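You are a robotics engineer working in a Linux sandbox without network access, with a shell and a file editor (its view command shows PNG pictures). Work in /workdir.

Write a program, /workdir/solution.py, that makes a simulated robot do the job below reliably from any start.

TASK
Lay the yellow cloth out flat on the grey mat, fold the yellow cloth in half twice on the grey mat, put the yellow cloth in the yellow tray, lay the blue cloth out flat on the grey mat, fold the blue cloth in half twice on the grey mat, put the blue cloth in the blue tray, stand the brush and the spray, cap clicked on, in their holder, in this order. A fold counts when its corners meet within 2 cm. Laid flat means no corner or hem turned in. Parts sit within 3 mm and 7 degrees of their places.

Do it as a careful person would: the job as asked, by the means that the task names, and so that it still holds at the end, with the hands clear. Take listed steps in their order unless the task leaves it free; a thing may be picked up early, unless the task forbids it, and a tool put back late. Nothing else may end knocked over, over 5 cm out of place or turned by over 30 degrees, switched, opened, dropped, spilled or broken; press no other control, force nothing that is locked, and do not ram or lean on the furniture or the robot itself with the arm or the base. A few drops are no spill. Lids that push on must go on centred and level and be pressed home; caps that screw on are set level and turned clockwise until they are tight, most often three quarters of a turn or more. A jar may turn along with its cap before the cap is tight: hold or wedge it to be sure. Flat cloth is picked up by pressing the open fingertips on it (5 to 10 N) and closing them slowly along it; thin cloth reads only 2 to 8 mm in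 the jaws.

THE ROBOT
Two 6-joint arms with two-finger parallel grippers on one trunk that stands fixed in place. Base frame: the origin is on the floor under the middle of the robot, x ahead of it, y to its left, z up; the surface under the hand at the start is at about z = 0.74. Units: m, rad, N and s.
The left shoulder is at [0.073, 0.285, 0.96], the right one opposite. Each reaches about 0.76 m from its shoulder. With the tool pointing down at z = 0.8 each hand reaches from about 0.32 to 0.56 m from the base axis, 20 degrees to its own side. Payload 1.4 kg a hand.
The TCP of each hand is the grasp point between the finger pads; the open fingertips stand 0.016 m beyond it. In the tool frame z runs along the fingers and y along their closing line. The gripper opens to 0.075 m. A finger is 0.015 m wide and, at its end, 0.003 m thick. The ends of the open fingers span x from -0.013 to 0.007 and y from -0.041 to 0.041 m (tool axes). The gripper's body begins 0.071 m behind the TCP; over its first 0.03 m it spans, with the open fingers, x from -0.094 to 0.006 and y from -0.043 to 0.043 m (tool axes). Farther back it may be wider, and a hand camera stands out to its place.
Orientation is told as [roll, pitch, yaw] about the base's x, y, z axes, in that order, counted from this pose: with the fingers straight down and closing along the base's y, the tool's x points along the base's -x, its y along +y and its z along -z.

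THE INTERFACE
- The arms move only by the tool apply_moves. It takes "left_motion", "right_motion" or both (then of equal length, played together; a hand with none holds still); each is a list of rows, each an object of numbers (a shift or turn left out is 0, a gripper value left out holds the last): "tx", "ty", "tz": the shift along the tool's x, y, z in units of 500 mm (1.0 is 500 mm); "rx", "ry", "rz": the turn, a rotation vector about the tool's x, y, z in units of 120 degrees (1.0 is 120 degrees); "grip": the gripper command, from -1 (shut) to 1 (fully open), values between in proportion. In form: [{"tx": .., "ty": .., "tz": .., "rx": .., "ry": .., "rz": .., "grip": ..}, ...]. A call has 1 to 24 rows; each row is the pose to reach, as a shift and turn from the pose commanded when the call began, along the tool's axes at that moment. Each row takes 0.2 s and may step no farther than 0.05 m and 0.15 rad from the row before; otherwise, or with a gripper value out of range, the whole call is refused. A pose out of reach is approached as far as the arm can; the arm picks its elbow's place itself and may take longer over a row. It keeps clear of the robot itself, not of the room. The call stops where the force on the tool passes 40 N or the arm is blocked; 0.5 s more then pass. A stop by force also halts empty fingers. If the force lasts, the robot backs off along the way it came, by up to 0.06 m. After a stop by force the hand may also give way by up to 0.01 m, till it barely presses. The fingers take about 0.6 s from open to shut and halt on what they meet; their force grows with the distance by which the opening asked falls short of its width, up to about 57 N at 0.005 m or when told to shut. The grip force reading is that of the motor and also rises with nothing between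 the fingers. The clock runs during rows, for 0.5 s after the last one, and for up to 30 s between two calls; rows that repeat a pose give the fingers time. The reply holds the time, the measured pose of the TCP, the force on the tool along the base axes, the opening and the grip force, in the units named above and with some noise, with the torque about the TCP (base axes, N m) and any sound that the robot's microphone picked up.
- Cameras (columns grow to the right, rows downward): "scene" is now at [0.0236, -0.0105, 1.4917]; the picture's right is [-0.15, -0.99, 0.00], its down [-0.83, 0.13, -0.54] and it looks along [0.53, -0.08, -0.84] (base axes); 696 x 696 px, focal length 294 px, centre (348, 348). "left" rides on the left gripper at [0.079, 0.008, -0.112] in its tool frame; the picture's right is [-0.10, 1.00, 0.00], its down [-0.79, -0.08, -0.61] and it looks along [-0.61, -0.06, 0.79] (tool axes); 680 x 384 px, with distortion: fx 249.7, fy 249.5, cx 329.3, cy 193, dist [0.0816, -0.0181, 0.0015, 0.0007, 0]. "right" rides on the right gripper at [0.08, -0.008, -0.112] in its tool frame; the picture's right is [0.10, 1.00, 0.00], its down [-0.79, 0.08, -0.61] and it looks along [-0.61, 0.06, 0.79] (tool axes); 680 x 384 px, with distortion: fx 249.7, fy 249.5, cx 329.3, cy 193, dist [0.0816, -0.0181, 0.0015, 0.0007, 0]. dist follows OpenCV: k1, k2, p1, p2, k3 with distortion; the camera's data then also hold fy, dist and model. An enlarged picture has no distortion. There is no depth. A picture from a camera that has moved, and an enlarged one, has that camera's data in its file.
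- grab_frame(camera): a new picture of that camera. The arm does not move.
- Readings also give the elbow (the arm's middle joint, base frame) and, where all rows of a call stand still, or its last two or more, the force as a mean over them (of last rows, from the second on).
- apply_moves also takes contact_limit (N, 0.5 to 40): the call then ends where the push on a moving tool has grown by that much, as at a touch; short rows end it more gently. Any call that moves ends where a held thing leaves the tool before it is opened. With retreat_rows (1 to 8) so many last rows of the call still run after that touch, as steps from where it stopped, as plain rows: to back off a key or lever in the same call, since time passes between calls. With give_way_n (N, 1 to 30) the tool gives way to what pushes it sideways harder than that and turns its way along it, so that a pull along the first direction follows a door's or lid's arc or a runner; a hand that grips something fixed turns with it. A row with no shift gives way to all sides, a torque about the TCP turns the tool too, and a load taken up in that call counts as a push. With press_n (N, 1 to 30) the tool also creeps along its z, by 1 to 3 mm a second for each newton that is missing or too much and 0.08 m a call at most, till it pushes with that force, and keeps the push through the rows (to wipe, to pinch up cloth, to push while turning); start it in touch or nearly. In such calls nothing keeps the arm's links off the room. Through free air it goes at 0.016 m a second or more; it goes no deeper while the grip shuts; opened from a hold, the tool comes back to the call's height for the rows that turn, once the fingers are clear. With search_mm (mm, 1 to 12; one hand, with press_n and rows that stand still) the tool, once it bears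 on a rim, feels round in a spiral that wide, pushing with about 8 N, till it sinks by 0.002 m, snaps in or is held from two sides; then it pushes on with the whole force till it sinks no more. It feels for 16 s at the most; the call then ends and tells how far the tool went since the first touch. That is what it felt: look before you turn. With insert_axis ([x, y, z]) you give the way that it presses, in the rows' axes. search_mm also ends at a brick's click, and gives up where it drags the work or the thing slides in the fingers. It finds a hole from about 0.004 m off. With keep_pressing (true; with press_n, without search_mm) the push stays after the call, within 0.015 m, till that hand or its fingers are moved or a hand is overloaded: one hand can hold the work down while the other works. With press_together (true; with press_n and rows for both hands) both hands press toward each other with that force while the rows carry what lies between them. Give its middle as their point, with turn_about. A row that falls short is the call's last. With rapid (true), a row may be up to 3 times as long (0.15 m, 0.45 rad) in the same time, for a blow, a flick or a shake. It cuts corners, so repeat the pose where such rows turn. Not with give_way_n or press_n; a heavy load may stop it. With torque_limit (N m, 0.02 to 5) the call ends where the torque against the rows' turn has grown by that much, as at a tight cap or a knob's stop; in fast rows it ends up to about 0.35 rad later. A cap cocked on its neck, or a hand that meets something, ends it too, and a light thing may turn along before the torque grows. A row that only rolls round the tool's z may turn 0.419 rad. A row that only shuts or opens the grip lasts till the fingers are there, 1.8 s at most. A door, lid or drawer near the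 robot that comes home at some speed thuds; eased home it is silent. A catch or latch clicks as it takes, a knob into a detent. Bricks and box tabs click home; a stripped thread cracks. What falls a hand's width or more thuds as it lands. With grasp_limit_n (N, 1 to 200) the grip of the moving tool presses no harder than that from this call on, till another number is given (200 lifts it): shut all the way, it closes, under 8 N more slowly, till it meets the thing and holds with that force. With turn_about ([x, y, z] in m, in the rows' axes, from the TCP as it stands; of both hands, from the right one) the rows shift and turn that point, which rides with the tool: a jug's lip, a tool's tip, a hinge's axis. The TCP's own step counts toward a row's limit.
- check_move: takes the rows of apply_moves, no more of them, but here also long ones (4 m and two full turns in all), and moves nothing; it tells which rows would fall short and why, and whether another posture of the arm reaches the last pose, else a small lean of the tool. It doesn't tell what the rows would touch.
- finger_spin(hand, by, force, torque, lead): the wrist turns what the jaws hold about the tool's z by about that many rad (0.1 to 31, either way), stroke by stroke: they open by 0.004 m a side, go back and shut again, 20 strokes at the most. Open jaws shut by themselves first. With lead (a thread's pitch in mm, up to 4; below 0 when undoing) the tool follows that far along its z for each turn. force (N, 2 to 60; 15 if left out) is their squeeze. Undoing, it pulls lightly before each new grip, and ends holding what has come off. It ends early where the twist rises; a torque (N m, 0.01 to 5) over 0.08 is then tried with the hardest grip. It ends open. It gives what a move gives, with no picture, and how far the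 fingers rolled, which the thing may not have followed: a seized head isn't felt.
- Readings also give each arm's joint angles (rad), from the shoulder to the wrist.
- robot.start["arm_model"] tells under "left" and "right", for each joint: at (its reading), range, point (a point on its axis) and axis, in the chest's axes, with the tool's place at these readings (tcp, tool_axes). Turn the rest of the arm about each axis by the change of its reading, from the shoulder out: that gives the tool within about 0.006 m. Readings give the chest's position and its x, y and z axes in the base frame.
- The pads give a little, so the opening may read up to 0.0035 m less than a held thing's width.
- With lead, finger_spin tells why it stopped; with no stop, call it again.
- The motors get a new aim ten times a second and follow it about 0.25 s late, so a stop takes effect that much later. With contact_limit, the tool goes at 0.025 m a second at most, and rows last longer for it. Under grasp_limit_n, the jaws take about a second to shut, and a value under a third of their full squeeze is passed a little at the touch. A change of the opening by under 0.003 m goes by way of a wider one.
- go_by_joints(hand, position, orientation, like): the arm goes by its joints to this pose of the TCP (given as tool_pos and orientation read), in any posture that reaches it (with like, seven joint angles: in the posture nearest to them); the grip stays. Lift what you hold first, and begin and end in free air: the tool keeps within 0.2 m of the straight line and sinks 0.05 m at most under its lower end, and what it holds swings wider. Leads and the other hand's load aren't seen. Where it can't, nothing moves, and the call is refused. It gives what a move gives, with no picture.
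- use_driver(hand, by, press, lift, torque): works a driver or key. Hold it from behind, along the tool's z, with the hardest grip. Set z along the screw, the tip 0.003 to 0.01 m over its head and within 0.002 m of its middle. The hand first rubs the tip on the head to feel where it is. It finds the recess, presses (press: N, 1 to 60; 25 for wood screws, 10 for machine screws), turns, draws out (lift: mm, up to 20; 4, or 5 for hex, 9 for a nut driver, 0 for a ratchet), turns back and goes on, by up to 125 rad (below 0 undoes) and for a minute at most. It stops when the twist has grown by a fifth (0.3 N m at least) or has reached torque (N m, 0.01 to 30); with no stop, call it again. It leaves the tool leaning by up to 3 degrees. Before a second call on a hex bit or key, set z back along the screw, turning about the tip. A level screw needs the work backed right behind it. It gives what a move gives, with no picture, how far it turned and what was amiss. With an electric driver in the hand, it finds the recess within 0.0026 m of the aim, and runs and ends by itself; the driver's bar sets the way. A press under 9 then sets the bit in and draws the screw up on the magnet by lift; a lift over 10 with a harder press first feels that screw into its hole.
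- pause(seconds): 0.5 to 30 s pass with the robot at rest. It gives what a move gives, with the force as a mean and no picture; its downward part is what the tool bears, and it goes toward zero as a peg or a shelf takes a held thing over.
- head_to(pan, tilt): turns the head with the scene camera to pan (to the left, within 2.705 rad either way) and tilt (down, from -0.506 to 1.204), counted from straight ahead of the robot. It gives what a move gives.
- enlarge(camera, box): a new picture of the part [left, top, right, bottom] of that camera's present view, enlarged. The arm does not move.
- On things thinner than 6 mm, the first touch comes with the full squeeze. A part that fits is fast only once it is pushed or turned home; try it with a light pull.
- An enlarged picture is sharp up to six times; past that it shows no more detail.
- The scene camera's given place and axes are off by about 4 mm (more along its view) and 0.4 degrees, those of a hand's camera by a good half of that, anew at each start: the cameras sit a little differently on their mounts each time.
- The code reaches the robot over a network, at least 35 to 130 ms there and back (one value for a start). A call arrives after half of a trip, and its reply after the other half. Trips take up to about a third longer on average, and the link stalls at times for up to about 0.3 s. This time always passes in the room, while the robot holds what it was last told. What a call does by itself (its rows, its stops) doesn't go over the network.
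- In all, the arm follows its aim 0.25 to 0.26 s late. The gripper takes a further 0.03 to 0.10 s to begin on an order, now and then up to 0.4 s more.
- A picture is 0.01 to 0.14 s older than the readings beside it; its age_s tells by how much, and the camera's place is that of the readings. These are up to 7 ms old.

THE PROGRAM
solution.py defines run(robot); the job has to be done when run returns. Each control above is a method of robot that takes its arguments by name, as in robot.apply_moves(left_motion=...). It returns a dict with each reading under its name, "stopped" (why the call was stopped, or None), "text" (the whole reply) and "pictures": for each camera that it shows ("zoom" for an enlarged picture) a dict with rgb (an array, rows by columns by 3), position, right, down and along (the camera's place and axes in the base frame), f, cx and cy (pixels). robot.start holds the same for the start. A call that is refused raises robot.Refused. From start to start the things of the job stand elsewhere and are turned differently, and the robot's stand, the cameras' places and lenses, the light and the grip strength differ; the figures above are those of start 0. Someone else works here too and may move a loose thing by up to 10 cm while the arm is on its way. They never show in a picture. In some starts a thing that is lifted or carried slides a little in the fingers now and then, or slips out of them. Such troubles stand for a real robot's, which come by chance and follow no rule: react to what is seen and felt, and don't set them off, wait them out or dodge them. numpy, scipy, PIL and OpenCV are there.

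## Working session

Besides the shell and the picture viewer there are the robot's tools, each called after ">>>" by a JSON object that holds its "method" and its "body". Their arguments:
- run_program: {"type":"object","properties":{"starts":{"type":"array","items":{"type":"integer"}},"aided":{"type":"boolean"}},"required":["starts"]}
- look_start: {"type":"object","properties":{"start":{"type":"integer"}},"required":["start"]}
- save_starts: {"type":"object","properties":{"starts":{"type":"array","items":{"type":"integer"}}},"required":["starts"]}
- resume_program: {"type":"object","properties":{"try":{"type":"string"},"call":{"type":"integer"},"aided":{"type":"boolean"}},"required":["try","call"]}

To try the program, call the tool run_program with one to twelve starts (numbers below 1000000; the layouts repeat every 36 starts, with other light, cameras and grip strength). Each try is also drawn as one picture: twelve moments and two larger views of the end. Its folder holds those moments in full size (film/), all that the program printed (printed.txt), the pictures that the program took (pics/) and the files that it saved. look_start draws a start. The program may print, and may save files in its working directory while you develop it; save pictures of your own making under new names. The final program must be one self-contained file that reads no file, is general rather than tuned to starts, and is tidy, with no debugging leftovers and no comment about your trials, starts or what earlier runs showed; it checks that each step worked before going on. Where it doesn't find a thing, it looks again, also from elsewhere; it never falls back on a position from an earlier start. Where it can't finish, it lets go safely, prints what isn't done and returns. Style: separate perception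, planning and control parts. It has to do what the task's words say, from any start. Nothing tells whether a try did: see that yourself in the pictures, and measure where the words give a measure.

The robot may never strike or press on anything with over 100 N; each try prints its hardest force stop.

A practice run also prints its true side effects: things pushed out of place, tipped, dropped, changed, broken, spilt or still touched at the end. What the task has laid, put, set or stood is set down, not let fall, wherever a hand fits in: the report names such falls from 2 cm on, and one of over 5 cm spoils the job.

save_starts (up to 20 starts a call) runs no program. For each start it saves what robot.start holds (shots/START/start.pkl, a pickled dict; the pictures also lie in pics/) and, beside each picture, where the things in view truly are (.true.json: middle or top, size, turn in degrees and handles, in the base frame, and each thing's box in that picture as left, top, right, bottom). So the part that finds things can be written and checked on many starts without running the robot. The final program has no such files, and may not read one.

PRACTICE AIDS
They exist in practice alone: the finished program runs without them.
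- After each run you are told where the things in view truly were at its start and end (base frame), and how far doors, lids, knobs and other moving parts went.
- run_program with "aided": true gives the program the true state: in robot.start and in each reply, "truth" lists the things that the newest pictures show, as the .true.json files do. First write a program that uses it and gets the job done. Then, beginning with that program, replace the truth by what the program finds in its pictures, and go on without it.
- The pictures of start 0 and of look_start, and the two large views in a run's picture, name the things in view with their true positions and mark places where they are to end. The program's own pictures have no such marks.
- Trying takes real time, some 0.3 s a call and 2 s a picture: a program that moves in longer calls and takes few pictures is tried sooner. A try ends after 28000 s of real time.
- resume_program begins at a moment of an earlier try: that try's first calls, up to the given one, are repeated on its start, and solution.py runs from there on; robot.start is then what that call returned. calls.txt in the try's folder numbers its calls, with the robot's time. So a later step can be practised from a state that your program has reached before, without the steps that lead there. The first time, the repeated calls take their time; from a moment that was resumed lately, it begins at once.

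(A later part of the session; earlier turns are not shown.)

View /tmp/a.png

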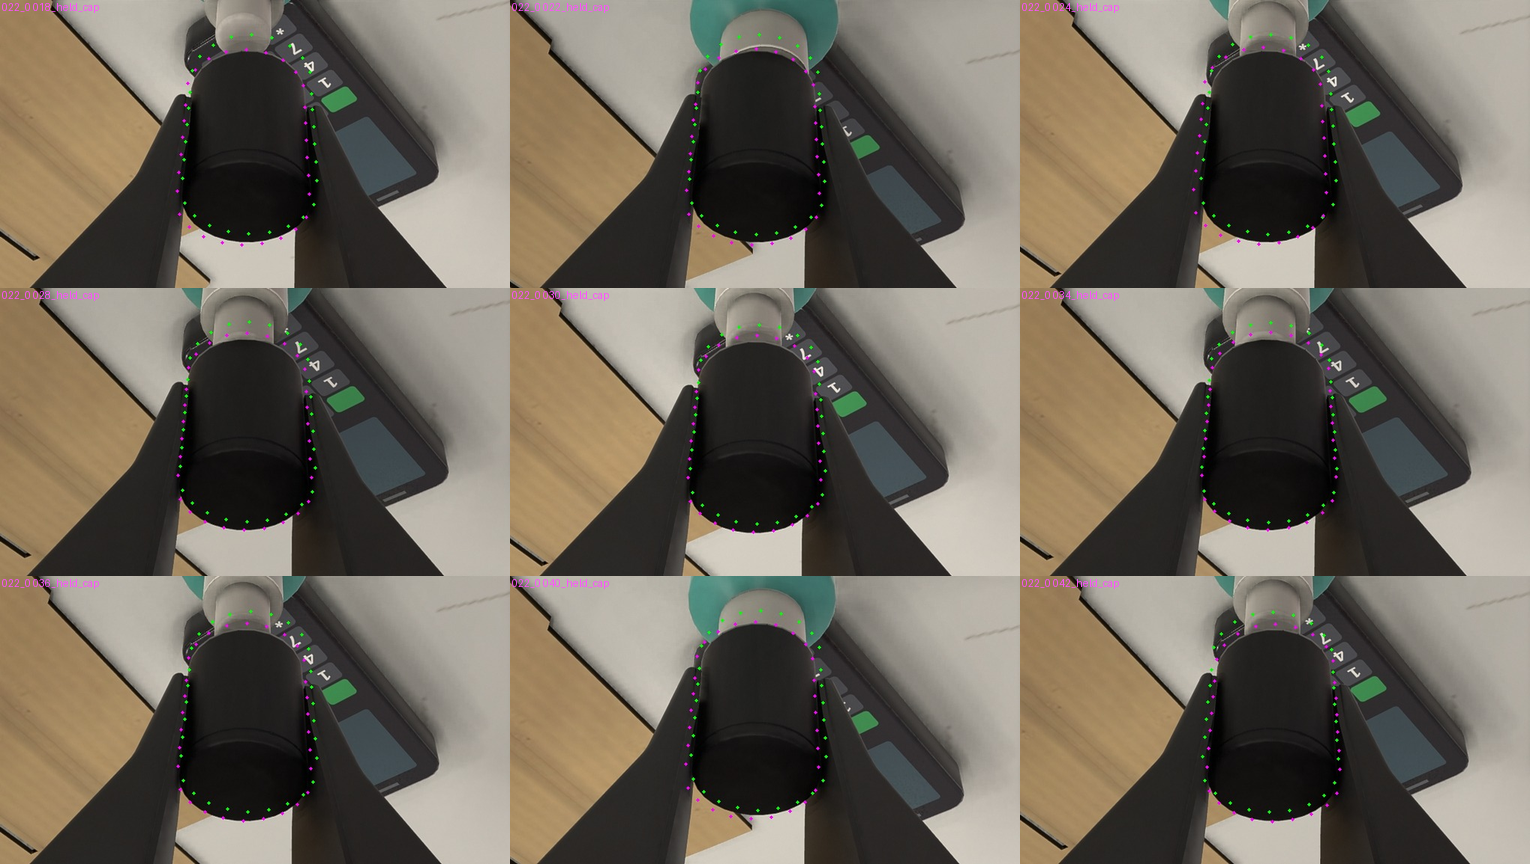

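```bash
cd /workdir && wc -l src/*.py && cat src/00_head.py src/10_geometry.py src/35_items.py
```

```text
    26 src/00_head.py
   264 src/10_geometry.py
   167 src/20_calib.py
   322 src/30_cloth.py
   203 src/35_items.py
   214 src/40_plan.py
   401 src/45_clothplan.py
   108 src/47_itemplan.py
   278 src/50_control.py
    49 src/60_setup.py
   199 src/70_clothhands.py
   121 src/75_itemhand.py
   274 src/80_clothjob.py
   125 src/85_itemjob.py
  2751 total
"""Fold two cloths into their trays, then stand the brush and the capped spray in their holder.

Parts: geometry and models, perception, planning, control, and the job itself.
Lengths are in metres, in a frame in which the mat lies level at TABLE.
"""
import itertools
import re
from collections import Counter
from dataclasses import dataclass, replace

import cv2
import numpy as np
from scipy import ndimage
from scipy.optimize import least_squares
from scipy.spatial.transform import Rotation

HANDS = ("left", "right")
SIDE = {"left": 1.0, "right": -1.0}
TABLE = 0.74
MAT_HALF = 0.17
UP = np.array([0.0, 0.0, 1.0])


class Failed(Exception):
    """A step did not work and has no further remedy."""


# ----------------------------------------------------------------------------
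# Geometry and models
# ----------------------------------------------------------------------------

POINTING_DOWN = np.diag([-1.0, 1.0, -1.0])
TIP = np.array([0.0, 0.0, 0.016])
FULL_OPENING = 0.075


def mirrored_balls(*rows):
    """Rows of balls (x, y, z, radius in the tool's axes) from a first to a last, on both sides of the hand."""
    return np.vstack([np.linspace(*row) * [1, side, 1, 1] for side in (-1, 1) for row in rows])


FINGER_BALLS = mirrored_balls(([0.0, 0.004, 0.01, 0.006], [-0.025, 0.012, -0.06, 0.021], 5))
HAND_BALLS = mirrored_balls(
    ([-0.092, 0.051, -0.088, 0.012], [0.006, 0.071, -0.088, 0.012], 5),  # body
    ([-0.092, 0.017, -0.088, 0.012], [0.006, 0.024, -0.088, 0.012], 3),
    ([0.079, 0.004, -0.112, 0.018], [0.0, 0.0, -0.15, 0.011], 4),  # camera
    ([-0.044, 0.0, -0.12, 0.035], [-0.044, 0.0, -0.145, 0.04], 2))  # barrel


def rot(vector):
    return cv2.Rodrigues(np.asarray(vector, float))[0]


def rot_vector(matrix):
    return Rotation.from_matrix(matrix).as_rotvec()


def unit(vector):
    vector = np.asarray(vector, float)
    return vector / max(np.linalg.norm(vector), 1e-12)


def norm(vector):
    return float(np.linalg.norm(vector))


def heading(vector):
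    return float(np.arctan2(vector[1], vector[0]))


def along(angle):
    return np.array([np.cos(angle), np.sin(angle)])


def left_of(vector):
    return np.array([-vector[1], vector[0]])


def wrap(angle, period=2 * np.pi):
    return (angle + period / 2) % period - period / 2


def turned(vector, angle):
    return np.asarray(vector, float) @ rot([0, 0, angle])[:2, :2].T


def at(xy, height=0.0):
    """The point that lies so high above the table."""
    return np.array([xy[0], xy[1], TABLE + height])


def tool_axes(yaw, lean=0.0):
    """Fingers down, leaning forward along yaw, with a level closing line."""
    return rot([0, 0, yaw]) @ rot([0, -lean, 0]) @ POINTING_DOWN


@dataclass
class Pose:
    p: np.ndarray
    R: np.ndarray

    def moved(self, shift):
        return Pose(self.p + shift, self.R)

    def led(self, lead):
        """This pose shifted and turned by a lead that is given in the base's axes."""
        return Pose(self.p + lead.p, lead.R @ self.R)

    def towards(self, other, share):
        turn = rot_vector(self.R.T @ other.R)
        return Pose(self.p + share * (other.p - self.p), self.R @ rot(share * turn))

    @property
    def tip(self):
        return self.p + self.R @ TIP


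def tip_pose(point, axes):
    """The tool pose that has the fingertips at this point."""
    return Pose(np.asarray(point, float) - axes @ TIP, axes)


class Arm:
    """Kinematics of one arm, and the errors between its readings and its true pose."""

    UPPER, FORE, DROP = 0.264, np.array([0.245, 0.0, 0.06]), 0.074
    WRIST_TO_TCP = np.array([0.044, 0.0, 0.1664])
    LOW = np.array([-2.583, -1.535, 0.66, -1.535, 0.035, -2.059])
    HIGH = np.array([3.019, 2.059, 2.95, 1.535, 3.106, 2.059])
    RESERVE = np.array([0.0, 0.0, 0.07, 0.0, 0.0, 0.0])  # a nearly straight elbow gains little reach

    STIFFNESS = np.array([70.0, 70.0, 70.0, 14.0, 12.0, 10.0])
    LAG = np.array([0.0037, 0.011, 0.008, 0.005, 0.006, 0.0065])  # by which friction keeps a joint behind its aim

    def __init__(self, hand):
        self.side = SIDE[hand]
        self.base = np.array([0.06, 0.3 * self.side, 0.96])
        self.errors = np.zeros(18)  # joints, base turn, base shift, camera turn, camera shift

    def chain(self, q):
        """Tool pose and the joints' places for these joint angles."""
        R = rot([0, 0, -self.side * q[0]])
        shoulder = self.base + R @ [0.02, 0, 0]
        R = R @ rot([0, q[1], 0])
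        elbow = shoulder + R @ [0, 0, self.UPPER]
        R = R @ rot([0, q[2] - np.pi / 2, 0])
        forearm_end = elbow + R @ self.FORE
        R = R @ rot([0, q[3] - np.pi / 2, 0])
        wrist = forearm_end + R @ [0, 0, -self.DROP]
        R = R @ rot([self.side * (q[4] - np.pi / 2), 0, 0]) @ rot([0, 0, self.side * q[5]]) @ POINTING_DOWN
        return Pose(wrist + R @ self.WRIST_TO_TCP, R), np.array([shoulder, elbow, forearm_end, wrist])

    def joints(self, pose):
        """Joint angles for a pose; the arm is stretched out toward one beyond its length."""
        wrist = pose.p - pose.R @ self.WRIST_TO_TCP - self.base
        azimuth = heading(wrist)
        M = rot([0, 0, -azimuth]) @ pose.R @ POINTING_DOWN
        pitch, sway, roll = np.arctan2(M[0, 2], M[2, 2]), -np.arcsin(M[1, 2]), np.arctan2(M[1, 0], M[1, 1])
        r = norm(wrist[:2]) - 0.02 + self.DROP * np.sin(pitch)
        z = wrist[2] + self.DROP * np.cos(pitch)
        upper, fore, kink = self.UPPER, norm(self.FORE), np.arctan2(self.FORE[2], self.FORE[0])
        spans = np.sqrt(upper ** 2 + fore ** 2 + 2 * upper * fore * np.cos(np.array([self.HIGH[2], self.LOW[2]]) - kink))
        span = float(np.clip(np.hypot(r, z), *spans))
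        q2 = np.pi / 2 - np.arctan2(z, r) - np.arccos((upper ** 2 + span ** 2 - fore ** 2) / (2 * upper * span))
        q3 = np.arccos((span ** 2 - upper ** 2 - fore ** 2) / (2 * upper * fore)) + kink
        return np.array([-self.side * azimuth, q2, q3, pitch - q2 - q3 + np.pi,
                         np.pi / 2 + self.side * sway, self.side * roll])

    def margin(self, pose):
        """How far (rad) the nearest joint is from its end; negative out of reach."""
        q = self.joints(pose) - self.errors[:6]
        return float(min((q - self.LOW - self.RESERVE).min(), (self.HIGH - q).min()))

    def within_reach(self, pose):
        return self.chain(np.clip(self.joints(pose), self.LOW + 0.01, self.HIGH - 0.01))[0]

    def overcoming(self, start, goal):
        """The command that takes the tool from start to goal against the joints' friction."""
        q = self.joints(goal)
        change = q - self.joints(goal.towards(start, min(1.0, 0.03 / (norm(goal.p - start.p) + 1e-6))))
        return self.chain(q + 0.75 * self.LAG * np.clip(change / 0.003, -1, 1))[0]

    def _offset(self, pose, change):
        """The pose that the arm takes when its joints turn on by so much."""
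        q = self.joints(pose)
        turned = self.chain(q + change)[0]
        return Pose(pose.p + turned.p - self.chain(q)[0].p, turned.R)

    def give(self, pose, force):
        """How far the command must lead the tool for the soft joints to push with this force."""
        q = self.joints(pose)
        here = self.chain(q)[0]
        levers = np.array([self.chain(q + step)[0].p - here.p for step in 1e-5 * np.eye(6)]) / 1e-5
        ahead = self.chain(q + levers @ force / self.STIFFNESS)[0]
        return Pose(ahead.p - here.p, ahead.R @ here.R.T)

    def balls(self, pose, opening=0.04):
        """Middles and radii of balls that stand for the fingers, the hand and the forearm."""
        _, elbow, forearm_end, wrist = self.chain(self.joints(pose))[1]
        arm = [[*wrist, 0.05], [*(wrist + forearm_end) / 2, 0.063], [*forearm_end, 0.062],
               *([*(forearm_end + share * (elbow - forearm_end)), 0.045] for share in (0.2, 0.4, 0.6, 0.8, 1.0))]
        hand = np.vstack([FINGER_BALLS + np.sign(FINGER_BALLS) * [0, opening / 2, 0, 0], HAND_BALLS])
        return np.vstack([np.c_[pose.p + hand[:, :3] @ pose.R.T, hand[:, 3]], arm])

    def true_pose(self, reading, errors=None):
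        errors = self.errors if errors is None else errors
        pose = self._offset(reading, errors[:6])
        turn = rot(errors[6:9])
        return Pose(self.base + errors[9:12] + turn @ (pose.p - self.base), turn @ pose.R)

    def reading_for(self, pose):
        """The reading at which the tool truly has this pose."""
        turn = rot(self.errors[6:9]).T
        pose = Pose(self.base + turn @ (pose.p - self.base - self.errors[9:12]), turn @ pose.R)
        return self._offset(pose, -self.errors[:6])

    def true_camera(self, reading, camera, errors=None):
        """The hand camera's true pose, from the tool's reading and the camera's told pose."""
        errors = self.errors if errors is None else errors
        tool = self.true_pose(reading, errors)
        place = reading.R.T @ (camera.p - reading.p) + errors[15:18]
        return Pose(tool.p + tool.R @ place, tool.R @ rot(errors[12:15]) @ reading.R.T @ camera.R)


def clearance(balls, others):
    return float((np.linalg.norm(balls[:, None, :3] - others[:, :3], axis=-1) - balls[:, 3:] - others[:, 3]).min())


class View:
    """A picture with its camera."""

    def __init__(self, picture):
        self.rgb = np.asarray(picture["rgb"])
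        self.told = Pose(np.array(picture["position"], float),
                         Rotation.from_matrix(np.stack([picture[k] for k in ("right", "down", "along")], 1)).as_matrix())
        self.pose = self.told
        self.focal = np.array([picture["f"], picture.get("fy", picture["f"])], float)
        self.centre = np.array([picture["cx"], picture["cy"]], float)
        self.dist = np.array(picture.get("dist", np.zeros(5)), float)

    def project(self, points, pose=None):
        pose = pose or self.pose
        local = (np.asarray(points, float) - pose.p) @ pose.R
        depth = np.maximum(local[..., 2], 1e-3)
        x, y = local[..., 0] / depth, local[..., 1] / depth
        if self.dist.any():
            k1, k2, p1, p2 = self.dist[:4]
            r2 = np.minimum(x * x + y * y, 3.0)
            gain = 1 + k1 * r2 + k2 * r2 * r2
            x, y = (x * gain + 2 * p1 * x * y + p2 * (r2 + 2 * x * x),
                    y * gain + 2 * p2 * x * y + p1 * (r2 + 2 * y * y))
        return np.stack([x, y], -1) * self.focal + self.centre

    def rays(self, pixels):
        flat = (np.asarray(pixels, float).reshape(-1, 1, 2) - self.centre) / self.focal
        flat = cv2.undistortPoints(flat, np.eye(3), self.dist).reshape(-1, 2)
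        return (np.c_[flat, np.ones(len(flat))] @ self.pose.R.T).reshape(np.shape(pixels)[:-1] + (3,))

    def on_level(self, pixels, height=0.0):
        """Where these pixels' rays meet the level so high above the table."""
        rays = self.rays(pixels)
        return self.pose.p + rays * ((TABLE + height - self.pose.p[2]) / rays[..., 2:])

    def sample(self, image, points):
        pixels = self.project(points).astype(np.float32)
        return cv2.remap(image, pixels[..., 0], pixels[..., 1], cv2.INTER_LINEAR)


class Grid:
    """A raster over the table, seen from above with the far side at the top."""

    def __init__(self, middle, half, step):
        self.step = step
        self.shape = tuple(int(round(2 * h / step)) + 1 for h in np.broadcast_to(half, 2))
        self.origin = np.asarray(middle, float)[:2] + (np.array(self.shape) - 1) / 2 * step

    def place(self, pixels):
        return self.origin - np.asarray(pixels, float)[..., ::-1] * self.step

    def pixel(self, places):
        return ((self.origin - np.asarray(places, float)[..., :2]) / self.step)[..., ::-1]

    def points(self, height=0.0):
        rows, columns = np.indices(self.shape)
        return np.dstack([self.place(np.dstack([columns, rows])), np.full(self.shape, TABLE + height)])

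    def look_up(self, image, places):
        pixels = self.pixel(places)
        return ndimage.map_coordinates(image.astype(np.float32), [pixels[..., 1], pixels[..., 0]], order=1)


# ----------------------------------------------------------------------------
# Perception: brush, spray, cap and holder
# ----------------------------------------------------------------------------

@dataclass(frozen=True)
class Kind:
    """A round thing, known by the cylinder of one colour that makes its foot."""
    name: str
    colour: str
    radius: float
    coloured: float  # how far up that cylinder goes
    height: float
    grip_height: float


BRUSH = Kind("brush", "brown", 0.011, 0.048, 0.094, 0.043)
SPRAY = Kind("spray", "teal", 0.016, 0.062, 0.095, 0.047)
CAP = Kind("cap", "black", 0.012, 0.029, 0.029, 0.023)
CAP_SEAT, NOZZLE_TOP = 0.066, 0.092
HOLDER_HALF, HOLDER_FLOOR, HOLDER_RIM = np.array([0.065, 0.027]), 0.003, 0.022
SOCKETS = {BRUSH: (0.025, 0.016), SPRAY: (-0.0235, 0.021)}  # place along the holder, outer radius


@dataclass
class Body:
    kind: Kind
    foot: np.ndarray
    axis: np.ndarray

    @property
    def stands(self):
        return self.axis[2] > 0.9

    @property
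    def middle(self):
        """Of its coloured cylinder."""
        return self.foot + self.axis * self.kind.coloured / 2

    def balls(self):
        radius = self.kind.radius + 0.003
        return np.array([[*(self.foot + z * self.axis), radius]
                         for z in np.linspace(radius / 2, self.kind.height - radius / 2, int(self.kind.height / 0.01))])

    def box(self, margin=0.003):
        return (self.balls()[:, None, :3] + (self.kind.radius + margin) * np.vstack([np.eye(3), -np.eye(3)])).reshape(-1, 3)


def item_mask(view, colour):
    """Where the picture has this colour, told by its ratio to the table's."""
    rgb = cv2.GaussianBlur(view.rgb, (0, 0), 0.7)
    plain = rgb[::3, ::3][saturation(rgb[::3, ::3]) < 0.25]
    table = np.median(plain[brightness(plain) >= 0.7 * np.percentile(brightness(plain), 97)], axis=0)
    hue, tint, light = np.moveaxis(cv2.cvtColor((rgb / table).astype(np.float32), cv2.COLOR_RGB2HSV), -1, 0)
    return {"brown": (abs(hue - 28) < 13) & (tint > 0.2) & (light > 0.18) & (light < 0.85),
            "teal": (abs(hue - 174) < 18) & (tint > 0.16) & (light > 0.18),
            "red": (abs(wrap(hue - 2, 360)) < 13) & (tint > 0.35) & (light > 0.12),
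            "black": (light < 0.46) & (tint * light < 0.05)}[colour].astype(np.uint8)


def picked(image, pixels, outside=0.0):
    return ndimage.map_coordinates(image, np.moveaxis(pixels, -1, 0)[::-1], order=1, cval=outside, output=float)


def silhouette(kind, feet, axis, eye, grow=0.0):
    """For each place of the foot, points on the coloured cylinder's outline as it is seen from eye."""
    sight = eye - feet - axis * kind.coloured / 2
    rise = (sight @ axis)[..., None]
    front = (sight - rise * axis) * np.sign(rise)
    front /= np.linalg.norm(front, axis=-1, keepdims=True)
    marks = [(angle, -grow) for angle in np.linspace(-1.3, 1.3, 9)]
    marks += [(side * np.pi / 2, share * kind.coloured) for side in (-1, 1) for share in np.linspace(0.1, 0.9, 6)]
    if kind.coloured == kind.height:
        marks += [(np.pi + angle, kind.coloured + grow) for angle in np.linspace(-1.3, 1.3, 9)]
    angles, heights = np.array(marks).T[..., None]
    radial = np.cos(angles) * front[..., None, :] + np.sin(angles) * np.cross(axis, front)[..., None, :]
    return feet[..., None, :] + heights * axis + (kind.radius + grow) * radial


def likeness(view, mask, kind, feet, axis):
    """Near 1 where the mask fills the thing's outline and ends there."""
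    inside, outside = (picked(mask, view.project(silhouette(kind, feet, axis, view.pose.p, grow))).mean(-1)
                       for grow in (-0.0025, 0.002))
    return inside - outside


def find_body(view, kind, hidden=None, level=0.0, lying=False, near=None, least=0.62):
    """The thing as it stands on this level, or as it lies there; or None."""
    mask = item_mask(view, kind.colour)
    mask = mask if hidden is None else mask * (hidden == 0)
    rows, columns = np.nonzero(mask[::3, ::3] * (view.rays(np.moveaxis(np.indices(mask.shape)[::-1, ::3, ::3], 0, -1))[..., 2] < -0.2))
    if len(rows) < 5:
        return None
    middles = view.on_level(3 * np.c_[columns, rows], level + (kind.radius if lying else kind.coloured / 2))
    middles = np.unique(np.round(middles / 0.002), axis=0)[:, :2] * 0.002
    if near is not None:
        middles = middles[np.linalg.norm(middles - near[0][:2], axis=1) < near[1]]
    middles = np.c_[middles, np.full(len(middles), TABLE + level + (kind.radius if lying else kind.coloured / 2))]
    best = (least, None)
    for axis in [np.r_[along(angle), 0.0] for angle in np.radians(np.arange(0, 360, 10))] if lying else [UP]:
        feet = middles - axis * kind.coloured / 2
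        scores = likeness(view, mask, kind, feet, axis)
        if len(scores) and scores.max() > best[0]:
            best = (scores.max(), Body(kind, feet[scores.argmax()], axis))
    return best[1] and refine_body(view, mask, best[1])


def fit_outline(view, mask, outline, reaches):
    """Change three numbers till outline(numbers, grow) runs along the edges that bound the mask.

    Returns the numbers, and which points of the outline have found such an edge.
    """
    light, x = np.log(cv2.GaussianBlur(view.rgb, (0, 0), 1.0).astype(np.float32) + 12), np.zeros(3)
    for reach in reaches:
        pixels = np.array([view.project(outline(x, grow)) for grow in np.linspace(-reach, reach, 31)])
        bounds = (picked(mask, pixels[0]) > 0.5) & (picked(mask, pixels[-1], 1.0) < 0.5)
        step = np.linalg.norm([np.gradient(picked(light[..., k], pixels), axis=0) for k in range(3)], axis=0)
        step *= ndimage.maximum_filter1d(abs(np.gradient(picked(mask, pixels), axis=0)), 11, axis=0) > 0
        weight = np.clip(step - 0.6 * step.max(0), 0, None)[..., None] + 1e-12
        edges, across = (weight * pixels).sum(0) / weight.sum(0), pixels[-1] - pixels[0]
        across *= 2000 * reach / (across ** 2).sum(1, keepdims=True)

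        def gaps(x):
            return np.r_[((view.project(outline(x, 0.0)) - edges) * across).sum(1) * bounds, x / 20]

        x = least_squares(gaps, x, loss="cauchy", f_scale=250 * reach).x
    return x, bounds & (abs(gaps(x)[:-3]) < 0.8)


def refine_body(view, mask, body):
    def shifted(x):
        return Body(body.kind, body.foot + [x[0] / 1000, x[1] / 1000, 0.0], rot([0, 0, x[2] / 30]) @ body.axis)

    def outline(x, grow):
        return silhouette(body.kind, shifted(x).foot, shifted(x).axis, view.pose.p, grow)

    return shifted(fit_outline(view, mask, outline, (0.004, 0.002))[0])


def holder_outline(holder, eye, grow=0.0):
    """Points on the plate's outline as it is seen from eye."""
    corners, points = holder.place(SQUARE * HOLDER_HALF), []
    for a, b in zip(corners, np.roll(corners, -1, 0)):
        edge = unit(b - a)
        height = 0.0 if left_of(edge) @ (eye[:2] - a) < 0 else HOLDER_FLOOR
        points += [at(a + way * edge - grow * left_of(edge), height) for way in np.linspace(0.007, norm(b - a) - 0.007, 20)]
    return np.array(points)


def socket_place(holder, kind):
    return holder.place([SOCKETS[kind][0], 0.0])


def find_holder(view, guess=None):
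    """The red plate, with its x toward the small socket; or None."""
    mask, reaches = item_mask(view, "red"), (0.005, 0.002)
    if guess is None:
        count, labels, stats, _ = cv2.connectedComponentsWithStats(mask)
        if count < 2:
            return None
        pixels = np.argwhere(labels == 1 + stats[1:, cv2.CC_STAT_AREA].argmax())[:, ::-1]
        places = view.on_level(pixels, HOLDER_FLOOR)[:, :2]
        middle = (np.percentile(places, 2, axis=0) + np.percentile(places, 98, axis=0)) / 2
        guess = Square(middle, wrap(heading(np.linalg.eigh(np.cov(places.T))[1][:, 1]), np.pi))
        reaches = (0.018, 0.01) + reaches

    def shifted(x):
        return Square(guess.middle + x[:2] / 1000, guess.yaw + x[2] / 60)

    x, found = fit_outline(view, mask, lambda x, grow: holder_outline(shifted(x), view.pose.p, grow), reaches)
    return shifted(x) if found.reshape(2, 2, -1).sum((0, 2)).min() >= 6 and found.sum() >= 20 else None


def stands_in(view, kind, place):
    """Whether the thing's colour shows upright over the rim of the socket at this place."""
    mask, side = item_mask(view, kind.colour), left_of(unit(place - view.pose.p[:2]))
    inside, outside = (picked(mask, view.project([at(place + way * reach * side, z) for way in (-1, 1)
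                                                  for z in np.linspace(0.022, 0.036, 5)])).mean()
                       for reach in (kind.radius - 0.007, kind.radius + 0.006))
    return inside - outside > 0.45


def cap_gap(view, spray):
    """How far the cap stands above its seat on the spray; None if it is not on it."""
    cap = find_body(view, CAP, level=spray.foot[2] - TABLE + CAP_SEAT, near=(spray.foot, 0.03), least=0.5)
    if cap is None:
        return None
    sight, shift = cap.middle - view.pose.p, cap.foot[:2] - spray.foot[:2]
    if abs(shift @ left_of(unit(sight[:2]))) > 0.005:
        return None
    return float(shift @ unit(sight[:2]) * -sight[2] / norm(sight[:2]))


def clutter_balls(view, mat, known):
    """Low balls for whatever dark thing lies on the table beyond the trays, besides the known ones."""
    mask = item_mask(view, "black")
    for body in known:
        mask &= 1 - hull_mask(view, body.box(0.006))
    grid = Grid(view.on_level(np.array(mask.shape[::-1]) / 2), 0.3, 0.008)
    points = grid.points(0.01)[view.sample(cv2.erode(mask, np.ones((7, 7), np.uint8)), grid.points(0.01)) > 0]
    points = points[points[:, 1] < mat.middle[1] - 0.44]
    return np.c_[points, np.full(len(points), 0.008)]
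```

```bash
cd /workdir && cat src/47_itemplan.py src/75_itemhand.py src/85_itemjob.py
```

```text
# ----------------------------------------------------------------------------
# Planning: moving the brush, the spray and its cap
# ----------------------------------------------------------------------------

ITEM_HAND, ITEM_GAP, JAW_PLAY = "right", 0.004, 0.022


@dataclass
class Transfer:
    """How the hand takes a round thing and brings it upright over its place."""
    before: Pose
    grasp: Pose
    way: list
    after: np.ndarray  # the shift by which the hand leaves


def holder_balls(holder):
    return np.vstack([[[*at(socket_place(holder, kind) + radius * along(angle), HOLDER_RIM - 0.002), 0.001]
                       for angle in np.arange(0, 2 * np.pi, 0.5)] for kind, (_, radius) in SOCKETS.items()])


def in_hand(body, pose):
    """The thing in the tool's axes."""
    return Body(body.kind, pose.R.T @ (body.foot - pose.p), pose.R.T @ body.axis)


def carried(held, pose):
    return Body(held.kind, pose.p + pose.R @ held.foot, pose.R @ held.axis)


def placing(held, foot, axes):
    """The pose, turned nearly like axes, at which the held thing stands upright with its foot there."""
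    axes = rot(np.cross(axes @ held.axis, UP)) @ axes
    return Pose(foot - axes @ held.foot, axes)


def grasps(room, body):
    """Poses that take the thing across its axis, with their costs and the hand's lean once the thing stands."""
    middle = body.foot + body.kind.grip_height * body.axis
    if body.stands:
        bearing = azimuth(room, ITEM_HAND, middle)
        return [(0.1 * turn ** 2 + 2 * (lean - 0.3) ** 2, Pose(middle, tool_axes(bearing + turn, lean)), lean)
                for turn in np.arange(-1.8, 1.9, 0.3) for lean in np.arange(-0.6, 0.9, 0.1)]
    return [(abs(lean - 0.8), Pose(at(middle, 0.02), tool_axes(heading(way * body.axis), -way * lean)), way * (np.pi / 2 - lean))
            for way in (1, -1) for lean in np.arange(0.3, 1.2, 0.1)]


def tightness(room, kind, poses, ignore):
    """A cost for the hand's nearness to things and to its joints' ends at these poses; None if it cannot be there."""
    margin = min(room.arms[ITEM_HAND].margin(pose) for pose in poses)
    if margin < 0.08:
        return None
    gap = min(room.gap(ITEM_HAND, pose, 2 * kind.radius + JAW_PLAY, ignore) for pose in poses)
    return None if gap < ITEM_GAP else 60 * max(0.0, 0.018 - gap) + 2 * max(0.0, 0.2 - margin)


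def leaving(room, kind, pose, ignore):
    """The cheapest shift that takes the open fingers clear of the thing they are around, and its cost; or None."""
    options = []
    for share in (1.0, 0.5, 0.0):
        shift = unit(UP - share * (UP + pose.R[:, 2])) * (kind.height - kind.grip_height + 0.03)
        cost = tightness(room, kind, [pose, pose.moved(shift / 2), pose.moved(shift)], ignore)
        options += [] if cost is None else [(cost + 0.1 * (1 - share), shift)]
    return min(options, key=lambda option: option[0], default=None)


def carrying(room, held, grasp, above, ignore):
    """The lowest way from the grasp to the pose above the place that keeps hand and thing clear; or None."""
    others = np.vstack([balls for name, balls in room.things.items() if name != held.kind.name])
    for height in np.arange(0.035, 0.14, 0.02):
        rises = [max(0.0, TABLE + height - carried(held, pose).foot[2]) for pose in (grasp, above)]
        ends = [room.raised(ITEM_HAND, pose, rise * UP, least=ITEM_GAP, ignore=ignore) for pose, rise in zip((grasp, above), rises)]
        if not all(ends):
            return None
        for bulge in (0.0, 0.04, 0.08):
            outward = np.r_[bulge * along(azimuth(room, ITEM_HAND, (grasp.p + above.p) / 2)), 0.0]
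            way = [ends[0].towards(ends[1], share).moved(4 * share * (1 - share) * outward) for share in np.linspace(0, 1, 9)]
            if all(clearance(carried(held, pose).balls(), others) > 0.002 for pose in way[1:-1]) and \
                    room.allows(ITEM_HAND, *way[1:-1], least=0.008, opening=2 * held.kind.radius, ignore=ignore[:1]):
                return way[::2] + [above]
    return None


def plan_transfer(room, body, foot, entry, onto=()):
    """Take the thing and stand its foot at this point, coming straight down from entry above it; or None."""
    kind, ignore = body.kind, (body.kind.name, *onto)
    bearing, options = azimuth(room, ITEM_HAND, foot), []
    for cost, grasp, lean in grasps(room, body):
        before = leaving(room, kind, grasp, ignore[:1])
        options += [(cost + before[0], grasp, before[1], lean)] if before else []
    plans = []
    for cost, grasp, before, lean in sorted(options, key=lambda option: option[0]):
        if len(plans) >= 4:
            break
        held, ends = in_hand(body, grasp), []
        for turn in np.arange(-1.8, 1.9, 0.3):
            end = placing(held, foot, tool_axes(bearing + turn, lean))
            after, above = leaving(room, kind, end, ignore), tightness(room, kind, [end.moved(entry * UP)], ignore)
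            swing = norm(rot_vector(end.R @ grasp.R.T))
            ends += [(after[0] + above + 0.1 * turn ** 2 + 0.1 * swing, end, after[1])] if after and above is not None and swing < 2.8 else []
        for more, end, after in sorted(ends, key=lambda option: option[0])[:3]:
            way = carrying(room, held, grasp, end.moved(entry * UP), ignore)
            if way and all(room.way_in({ITEM_HAND: pose}) is not None for pose in (grasp.moved(before), end.moved(after))):
                plans.append((cost + more, Transfer(grasp.moved(before), grasp, way, after)))
                break
    return min(plans, key=lambda plan: plan[0])[1] if plans else None
# ----------------------------------------------------------------------------
# Control: taking and setting down round things
# ----------------------------------------------------------------------------

class ItemHand(Hands):
    """Works with one hand, and takes the last millimetres from that hand's camera."""

    NUDGES = 0.0015 * np.array([[0, 0], [0, 0], [1, 0], [-1, 0], [0, 1], [0, -1]])

    def pose(self):
        return self.motion.pose(ITEM_HAND)

    def move(self, *poses, **options):
        return self.motion.move({ITEM_HAND: poses}, **options)

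    def settle(self, pose, reach):
        self.motion.settle({ITEM_HAND: pose}, reach=reach, turn=0.008, tries=5)

    def grips(self, kind):
        return abs(self.motion.width(ITEM_HAND) - 2 * kind.radius) < 0.006

    def sight(self, body, reach=0.015):
        """The thing as the hand's camera sees it near where it is thought to be, or None."""
        view = self.cameras.close_up(ITEM_HAND, body.box(0.01))
        level = body.foot[2] - TABLE if body.stands else 0.0
        seen = find_body(view, body.kind, level=level, lying=not body.stands, near=(body.middle, reach), least=0.45)
        SIGHT(self, view, body, seen)  #DEV
        return seen

    def take(self, body, plan):
        """Grasp the thing. Returns it in the tool's axes, or None with the hand drawn back."""
        opening = 2 * body.kind.radius + JAW_PLAY
        seen = self.approach({ITEM_HAND: plan.before}, {ITEM_HAND: opening}) and self.sight(body)
        if not seen:
            return None
        shift = seen.middle - body.middle
        cut = self.move(plan.before.moved(shift), plan.grasp.moved(shift), speed=0.1)
        self.settle(plan.grasp.moved(shift), 0.0012)
        seen = None if cut else self.sight(seen, 0.006)
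        if seen:
            self.settle(plan.grasp.moved(seen.middle - body.middle), 0.001)
            held = in_hand(seen, self.pose())
            self.motion.grip({ITEM_HAND: 2 * body.kind.radius + 0.005})
            self.motion.grip({ITEM_HAND: 0.0})
            DBG(' took', body.kind.name, (held.foot * 1e3).round(1), held.axis.round(3), STATE(self.motion))
            if self.grips(body.kind):
                return Body(body.kind, held.foot * [1, 0, 1], unit(held.axis * [1, 0, 1]))
            self.motion.grip({ITEM_HAND: opening})
        self.move(plan.before.moved(shift), speed=0.1)
        return None

    def look_at_held(self, held):
        """The held thing where the camera sees its foot now."""
        body = carried(held, self.pose())
        view = self.cameras.close_up(ITEM_HAND, body.box(0.01))
        seen = refine_body(view, item_mask(view, held.kind.colour), body)
        SIGHT(self, view, body, seen, 'held')  #DEV
        return held

    def set_in(self, held, axes, find_place, floor, stages):
        """Lower the held thing's foot onto the floor, pausing at the stages above it. Returns that pose, or None."""
        above = self.pose()
        for nudge in self.NUDGES:
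            if not self.grips(held.kind):
                return None
            held, place = self.look_at_held(held), find_place()
            if place is None:
                return None
            end = placing(held, at(place + nudge, floor), axes)
            self.move(end.moved((above.p - end.p) * UP), speed=0.05)
            for height in stages:
                self.move(end.moved((height - floor) * UP), speed=0.03)
                DBG('  stage0', height, ((self.pose().p - end.p) * 1e3).round(1), STATE(self.motion))
                self.settle(end.moved((height - floor) * UP), 0.0006)
                DBG('  stage', height, ((self.pose().p - end.p) * 1e3).round(1), STATE(self.motion))
            self.move(end.moved(-0.002 * UP), speed=0.02)
            DBG('  down', ((self.pose().p - end.p) * 1e3).round(1), STATE(self.motion))
            self.look_at_held(held)  #DEV
            if self.pose().p[2] - end.p[2] < 0.007:
                return end
            self.move(above, speed=0.05)
        return None

    def push(self, pose, force):
        """Press straight down from this pose, and ease off again."""
        arm, start = self.motion.arms[ITEM_HAND], self.motion.command[ITEM_HAND]
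        for f in (5, 10, 15, 20, 25):  #DEV
            self.motion.play({ITEM_HAND: [(start.led(arm.give(pose, -f * UP)), 0.0)]})  #DEV
            DBG('  push', f, ((self.pose().p - pose.p) * 1e3).round(1), STATE(self.motion))
        self.motion.play({ITEM_HAND: [(start.led(arm.give(pose, -share * force * UP)), 0.0) for share in (1.0, 1.0, 0.6, 0.3, 0.1)]})
        DBG('  pushed', force, ((self.pose().p - pose.p) * 1e3).round(1), STATE(self.motion))

    def release(self, kind, pose, after):
        """Take the sideways load off the thing, open, and draw the fingers clear."""
        now = self.pose()
        self.motion.grip({ITEM_HAND: 2 * kind.radius + 0.004})
        self.motion.grip({ITEM_HAND: 2 * kind.radius + JAW_PLAY})
        DBG('  released', ((self.pose().p - now.p) * 1e3).round(1), STATE(self.motion))
        self.move(now.moved(after), speed=0.1)

    def transfer(self, body, plan, find_place, floor, stages, force=0.0):
        """Take the thing to its place, or else back to where it was. Returns whether it got there."""
        held = self.take(body, plan)
        end = None
        if held:
            start = self.pose()
            self.move(*plan.way, speed=0.15)
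            DBG(' carried', STATE(self.motion))
            end = self.set_in(held, plan.way[-1].R, find_place, floor, stages)
            if end:
                if force:
                    self.push(end, force)
                self.release(body.kind, end, plan.after)
            elif self.grips(body.kind):
                self.move(*plan.way[::-1], start.moved(0.01 * UP), speed=0.15)
                self.move(start.moved(-0.002 * UP), speed=0.03)
                self.release(body.kind, start, plan.before.p - plan.grasp.p)
        self.park([ITEM_HAND])
        return bool(end)


# ----------------------------------------------------------------------------
# The job: brush, cap and spray
# ----------------------------------------------------------------------------

class ItemJob:
    """Stands the brush and the capped spray in their holder."""

    ATTEMPTS = 5
    CAP_FORCE = 30.0

    def __init__(self, motion, cameras, room):
        self.cameras, self.room, self.hand = cameras, room, ItemHand(motion, cameras, room)
        self.holder, self.bodies, self.view = None, {}, None

    def note(self, view):
        """Enter the holder and the things that this picture shows, unless they are known already."""
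        self.holder = self.holder or find_holder(view)
        for kind in (BRUSH, SPRAY, CAP):
            if kind in self.bodies:
                continue
            hidden = np.zeros(view.rgb.shape[:2], np.uint8)
            for body in self.bodies.values():
                hidden |= hull_mask(view, body.box(0.0)) * (kind is CAP)
            if self.holder and kind in SOCKETS and stands_in(view, kind, socket_place(self.holder, kind)):
                body = Body(kind, at(socket_place(self.holder, kind), HOLDER_FLOOR), UP)
            else:
                body = find_body(view, kind, hidden, least=0.75 if kind is CAP else 0.55)
            if body:
                self.bodies[kind] = body

    def look(self):
        """Find what the scene camera shows, and keep the arms clear of it from now on."""
        self.view = self.cameras.scene(self.room.mat.place([[-0.22, -0.1], [0.22, -0.1], [-0.22, -0.64], [0.2, -0.64]]))
        self.bodies = {}
        self.note(self.view)
        self.enter()
        SAVE('items', self.view)
        DBG('look', {k.name: TRUTH(self.hand, b) for k, b in self.bodies.items()}, NOW(self.hand.motion))

    def enter(self):
        things = {kind.name: body.balls() for kind, body in self.bodies.items()}
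        things["clutter"] = clutter_balls(self.view, self.room.mat, self.bodies.values())
        things["holder"] = holder_balls(self.holder) if self.holder else []
        for name in (BRUSH.name, SPRAY.name, CAP.name, "clutter", "holder"):
            self.room.things.pop(name, None)
        self.room.things.update({name: balls for name, balls in things.items() if len(balls)})

    def find(self, *kinds):
        """Look for these things and the holder: from the head, then with the arm aside, then from the hand."""
        self.look()
        for x, y, yaw in ((-0.12, -0.12, 0.5), (-0.1, -0.3, -0.6), (-0.12, -0.48, 0.2)):
            if self.holder and all(kind in self.bodies for kind in kinds):
                break
            point = np.maximum(at(self.room.mat.place([x, y]), 0.26), [0.3, -1.0, 0.0])
            hold = reachable_hold(self.room, ITEM_HAND, point, yaw)
            if hold and self.hand.approach({ITEM_HAND: hold.pose()}, {ITEM_HAND: FULL_OPENING}):
                self.note(self.cameras.scene(self.room.mat.place([0.0, -0.37]), 0.3))
                self.note(self.cameras.whole(ITEM_HAND))
                self.enter()
            self.hand.park([ITEM_HAND])
        missing = [kind.name for kind in kinds if kind not in self.bodies] + ["holder"] * (not self.holder)
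        if missing:
            raise Failed("not found: " + ", ".join(missing))
        return [self.bodies[kind] for kind in kinds]

    def socket_seen(self, kind):
        corners = self.holder.place(SQUARE * (HOLDER_HALF + 0.01))
        view = self.cameras.close_up(ITEM_HAND, [at(corner) for corner in corners])
        holder = find_holder(view, self.holder)
        SAVE('holder', view)
        DBG('  holder', holder and (((holder.middle - self.holder.middle) * 1e3).round(1), round(np.degrees(holder.yaw), 1)))
        return socket_place(holder or self.holder, kind)

    def set_aside(self, body):
        """Stand a thing on the empty mat, where the hand has room. Returns whether it was moved."""
        for offset in itertools.product((-0.04, 0.05, -0.1), (-0.11, -0.03)):
            place = self.room.mat.place(offset)
            if all(norm(other.foot[:2] - place) > 0.085 for other in self.bodies.values()):
                plan = plan_transfer(self.room, body, at(place), 0.03)
                if plan:
                    return self.hand.transfer(body, plan, lambda: place, 0.0, ())
        return False

    def make_room(self, body):
        """Set the thing aside, or else the nearest other one that stands free."""
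        free = [other for other in self.bodies.values() if other.foot[2] < TABLE + 0.001 or not other.stands]
        if not any(self.set_aside(other) for other in sorted(free, key=lambda other: norm(other.foot - body.foot))):
            raise Failed(f"the hand has no way to the {body.kind.name}")

    def stand_in_holder(self, kind):
        for attempt in range(self.ATTEMPTS + 1):
            body, = self.find(kind)
            socket = socket_place(self.holder, kind)
            if body.stands and norm(body.foot[:2] - socket) < 0.003:
                return
            if attempt < self.ATTEMPTS:
                plan = plan_transfer(self.room, body, at(socket, HOLDER_FLOOR), HOLDER_RIM + 0.012)
                if plan:
                    self.hand.transfer(body, plan, lambda: self.socket_seen(kind), HOLDER_FLOOR, [HOLDER_RIM + 0.003])
                else:
                    self.make_room(body)
        raise Failed(f"the {kind.name} does not stand in the holder")

    def put_cap_on(self):
        for attempt in range(self.ATTEMPTS + 1):
            spray, = self.find(SPRAY)
            gap = cap_gap(self.cameras.scene(spray.foot[:2], 0.03, 0.11), spray)
            DBG('cap gap', gap)
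            if gap is not None:
                return
            if attempt < self.ATTEMPTS:
                spray, cap = self.find(SPRAY, CAP)
                plan = plan_transfer(self.room, cap, spray.foot + CAP_SEAT * UP, NOZZLE_TOP - CAP_SEAT + 0.014, [SPRAY.name])

                def spray_seen():
                    seen = self.hand.sight(spray)
                    return seen and seen.foot[:2]

                if plan:
                    self.hand.transfer(cap, plan, spray_seen, CAP_SEAT, [NOZZLE_TOP + 0.003, 0.083], self.CAP_FORCE)
                else:
                    self.make_room(cap)
        raise Failed("the cap is not on the spray")
```

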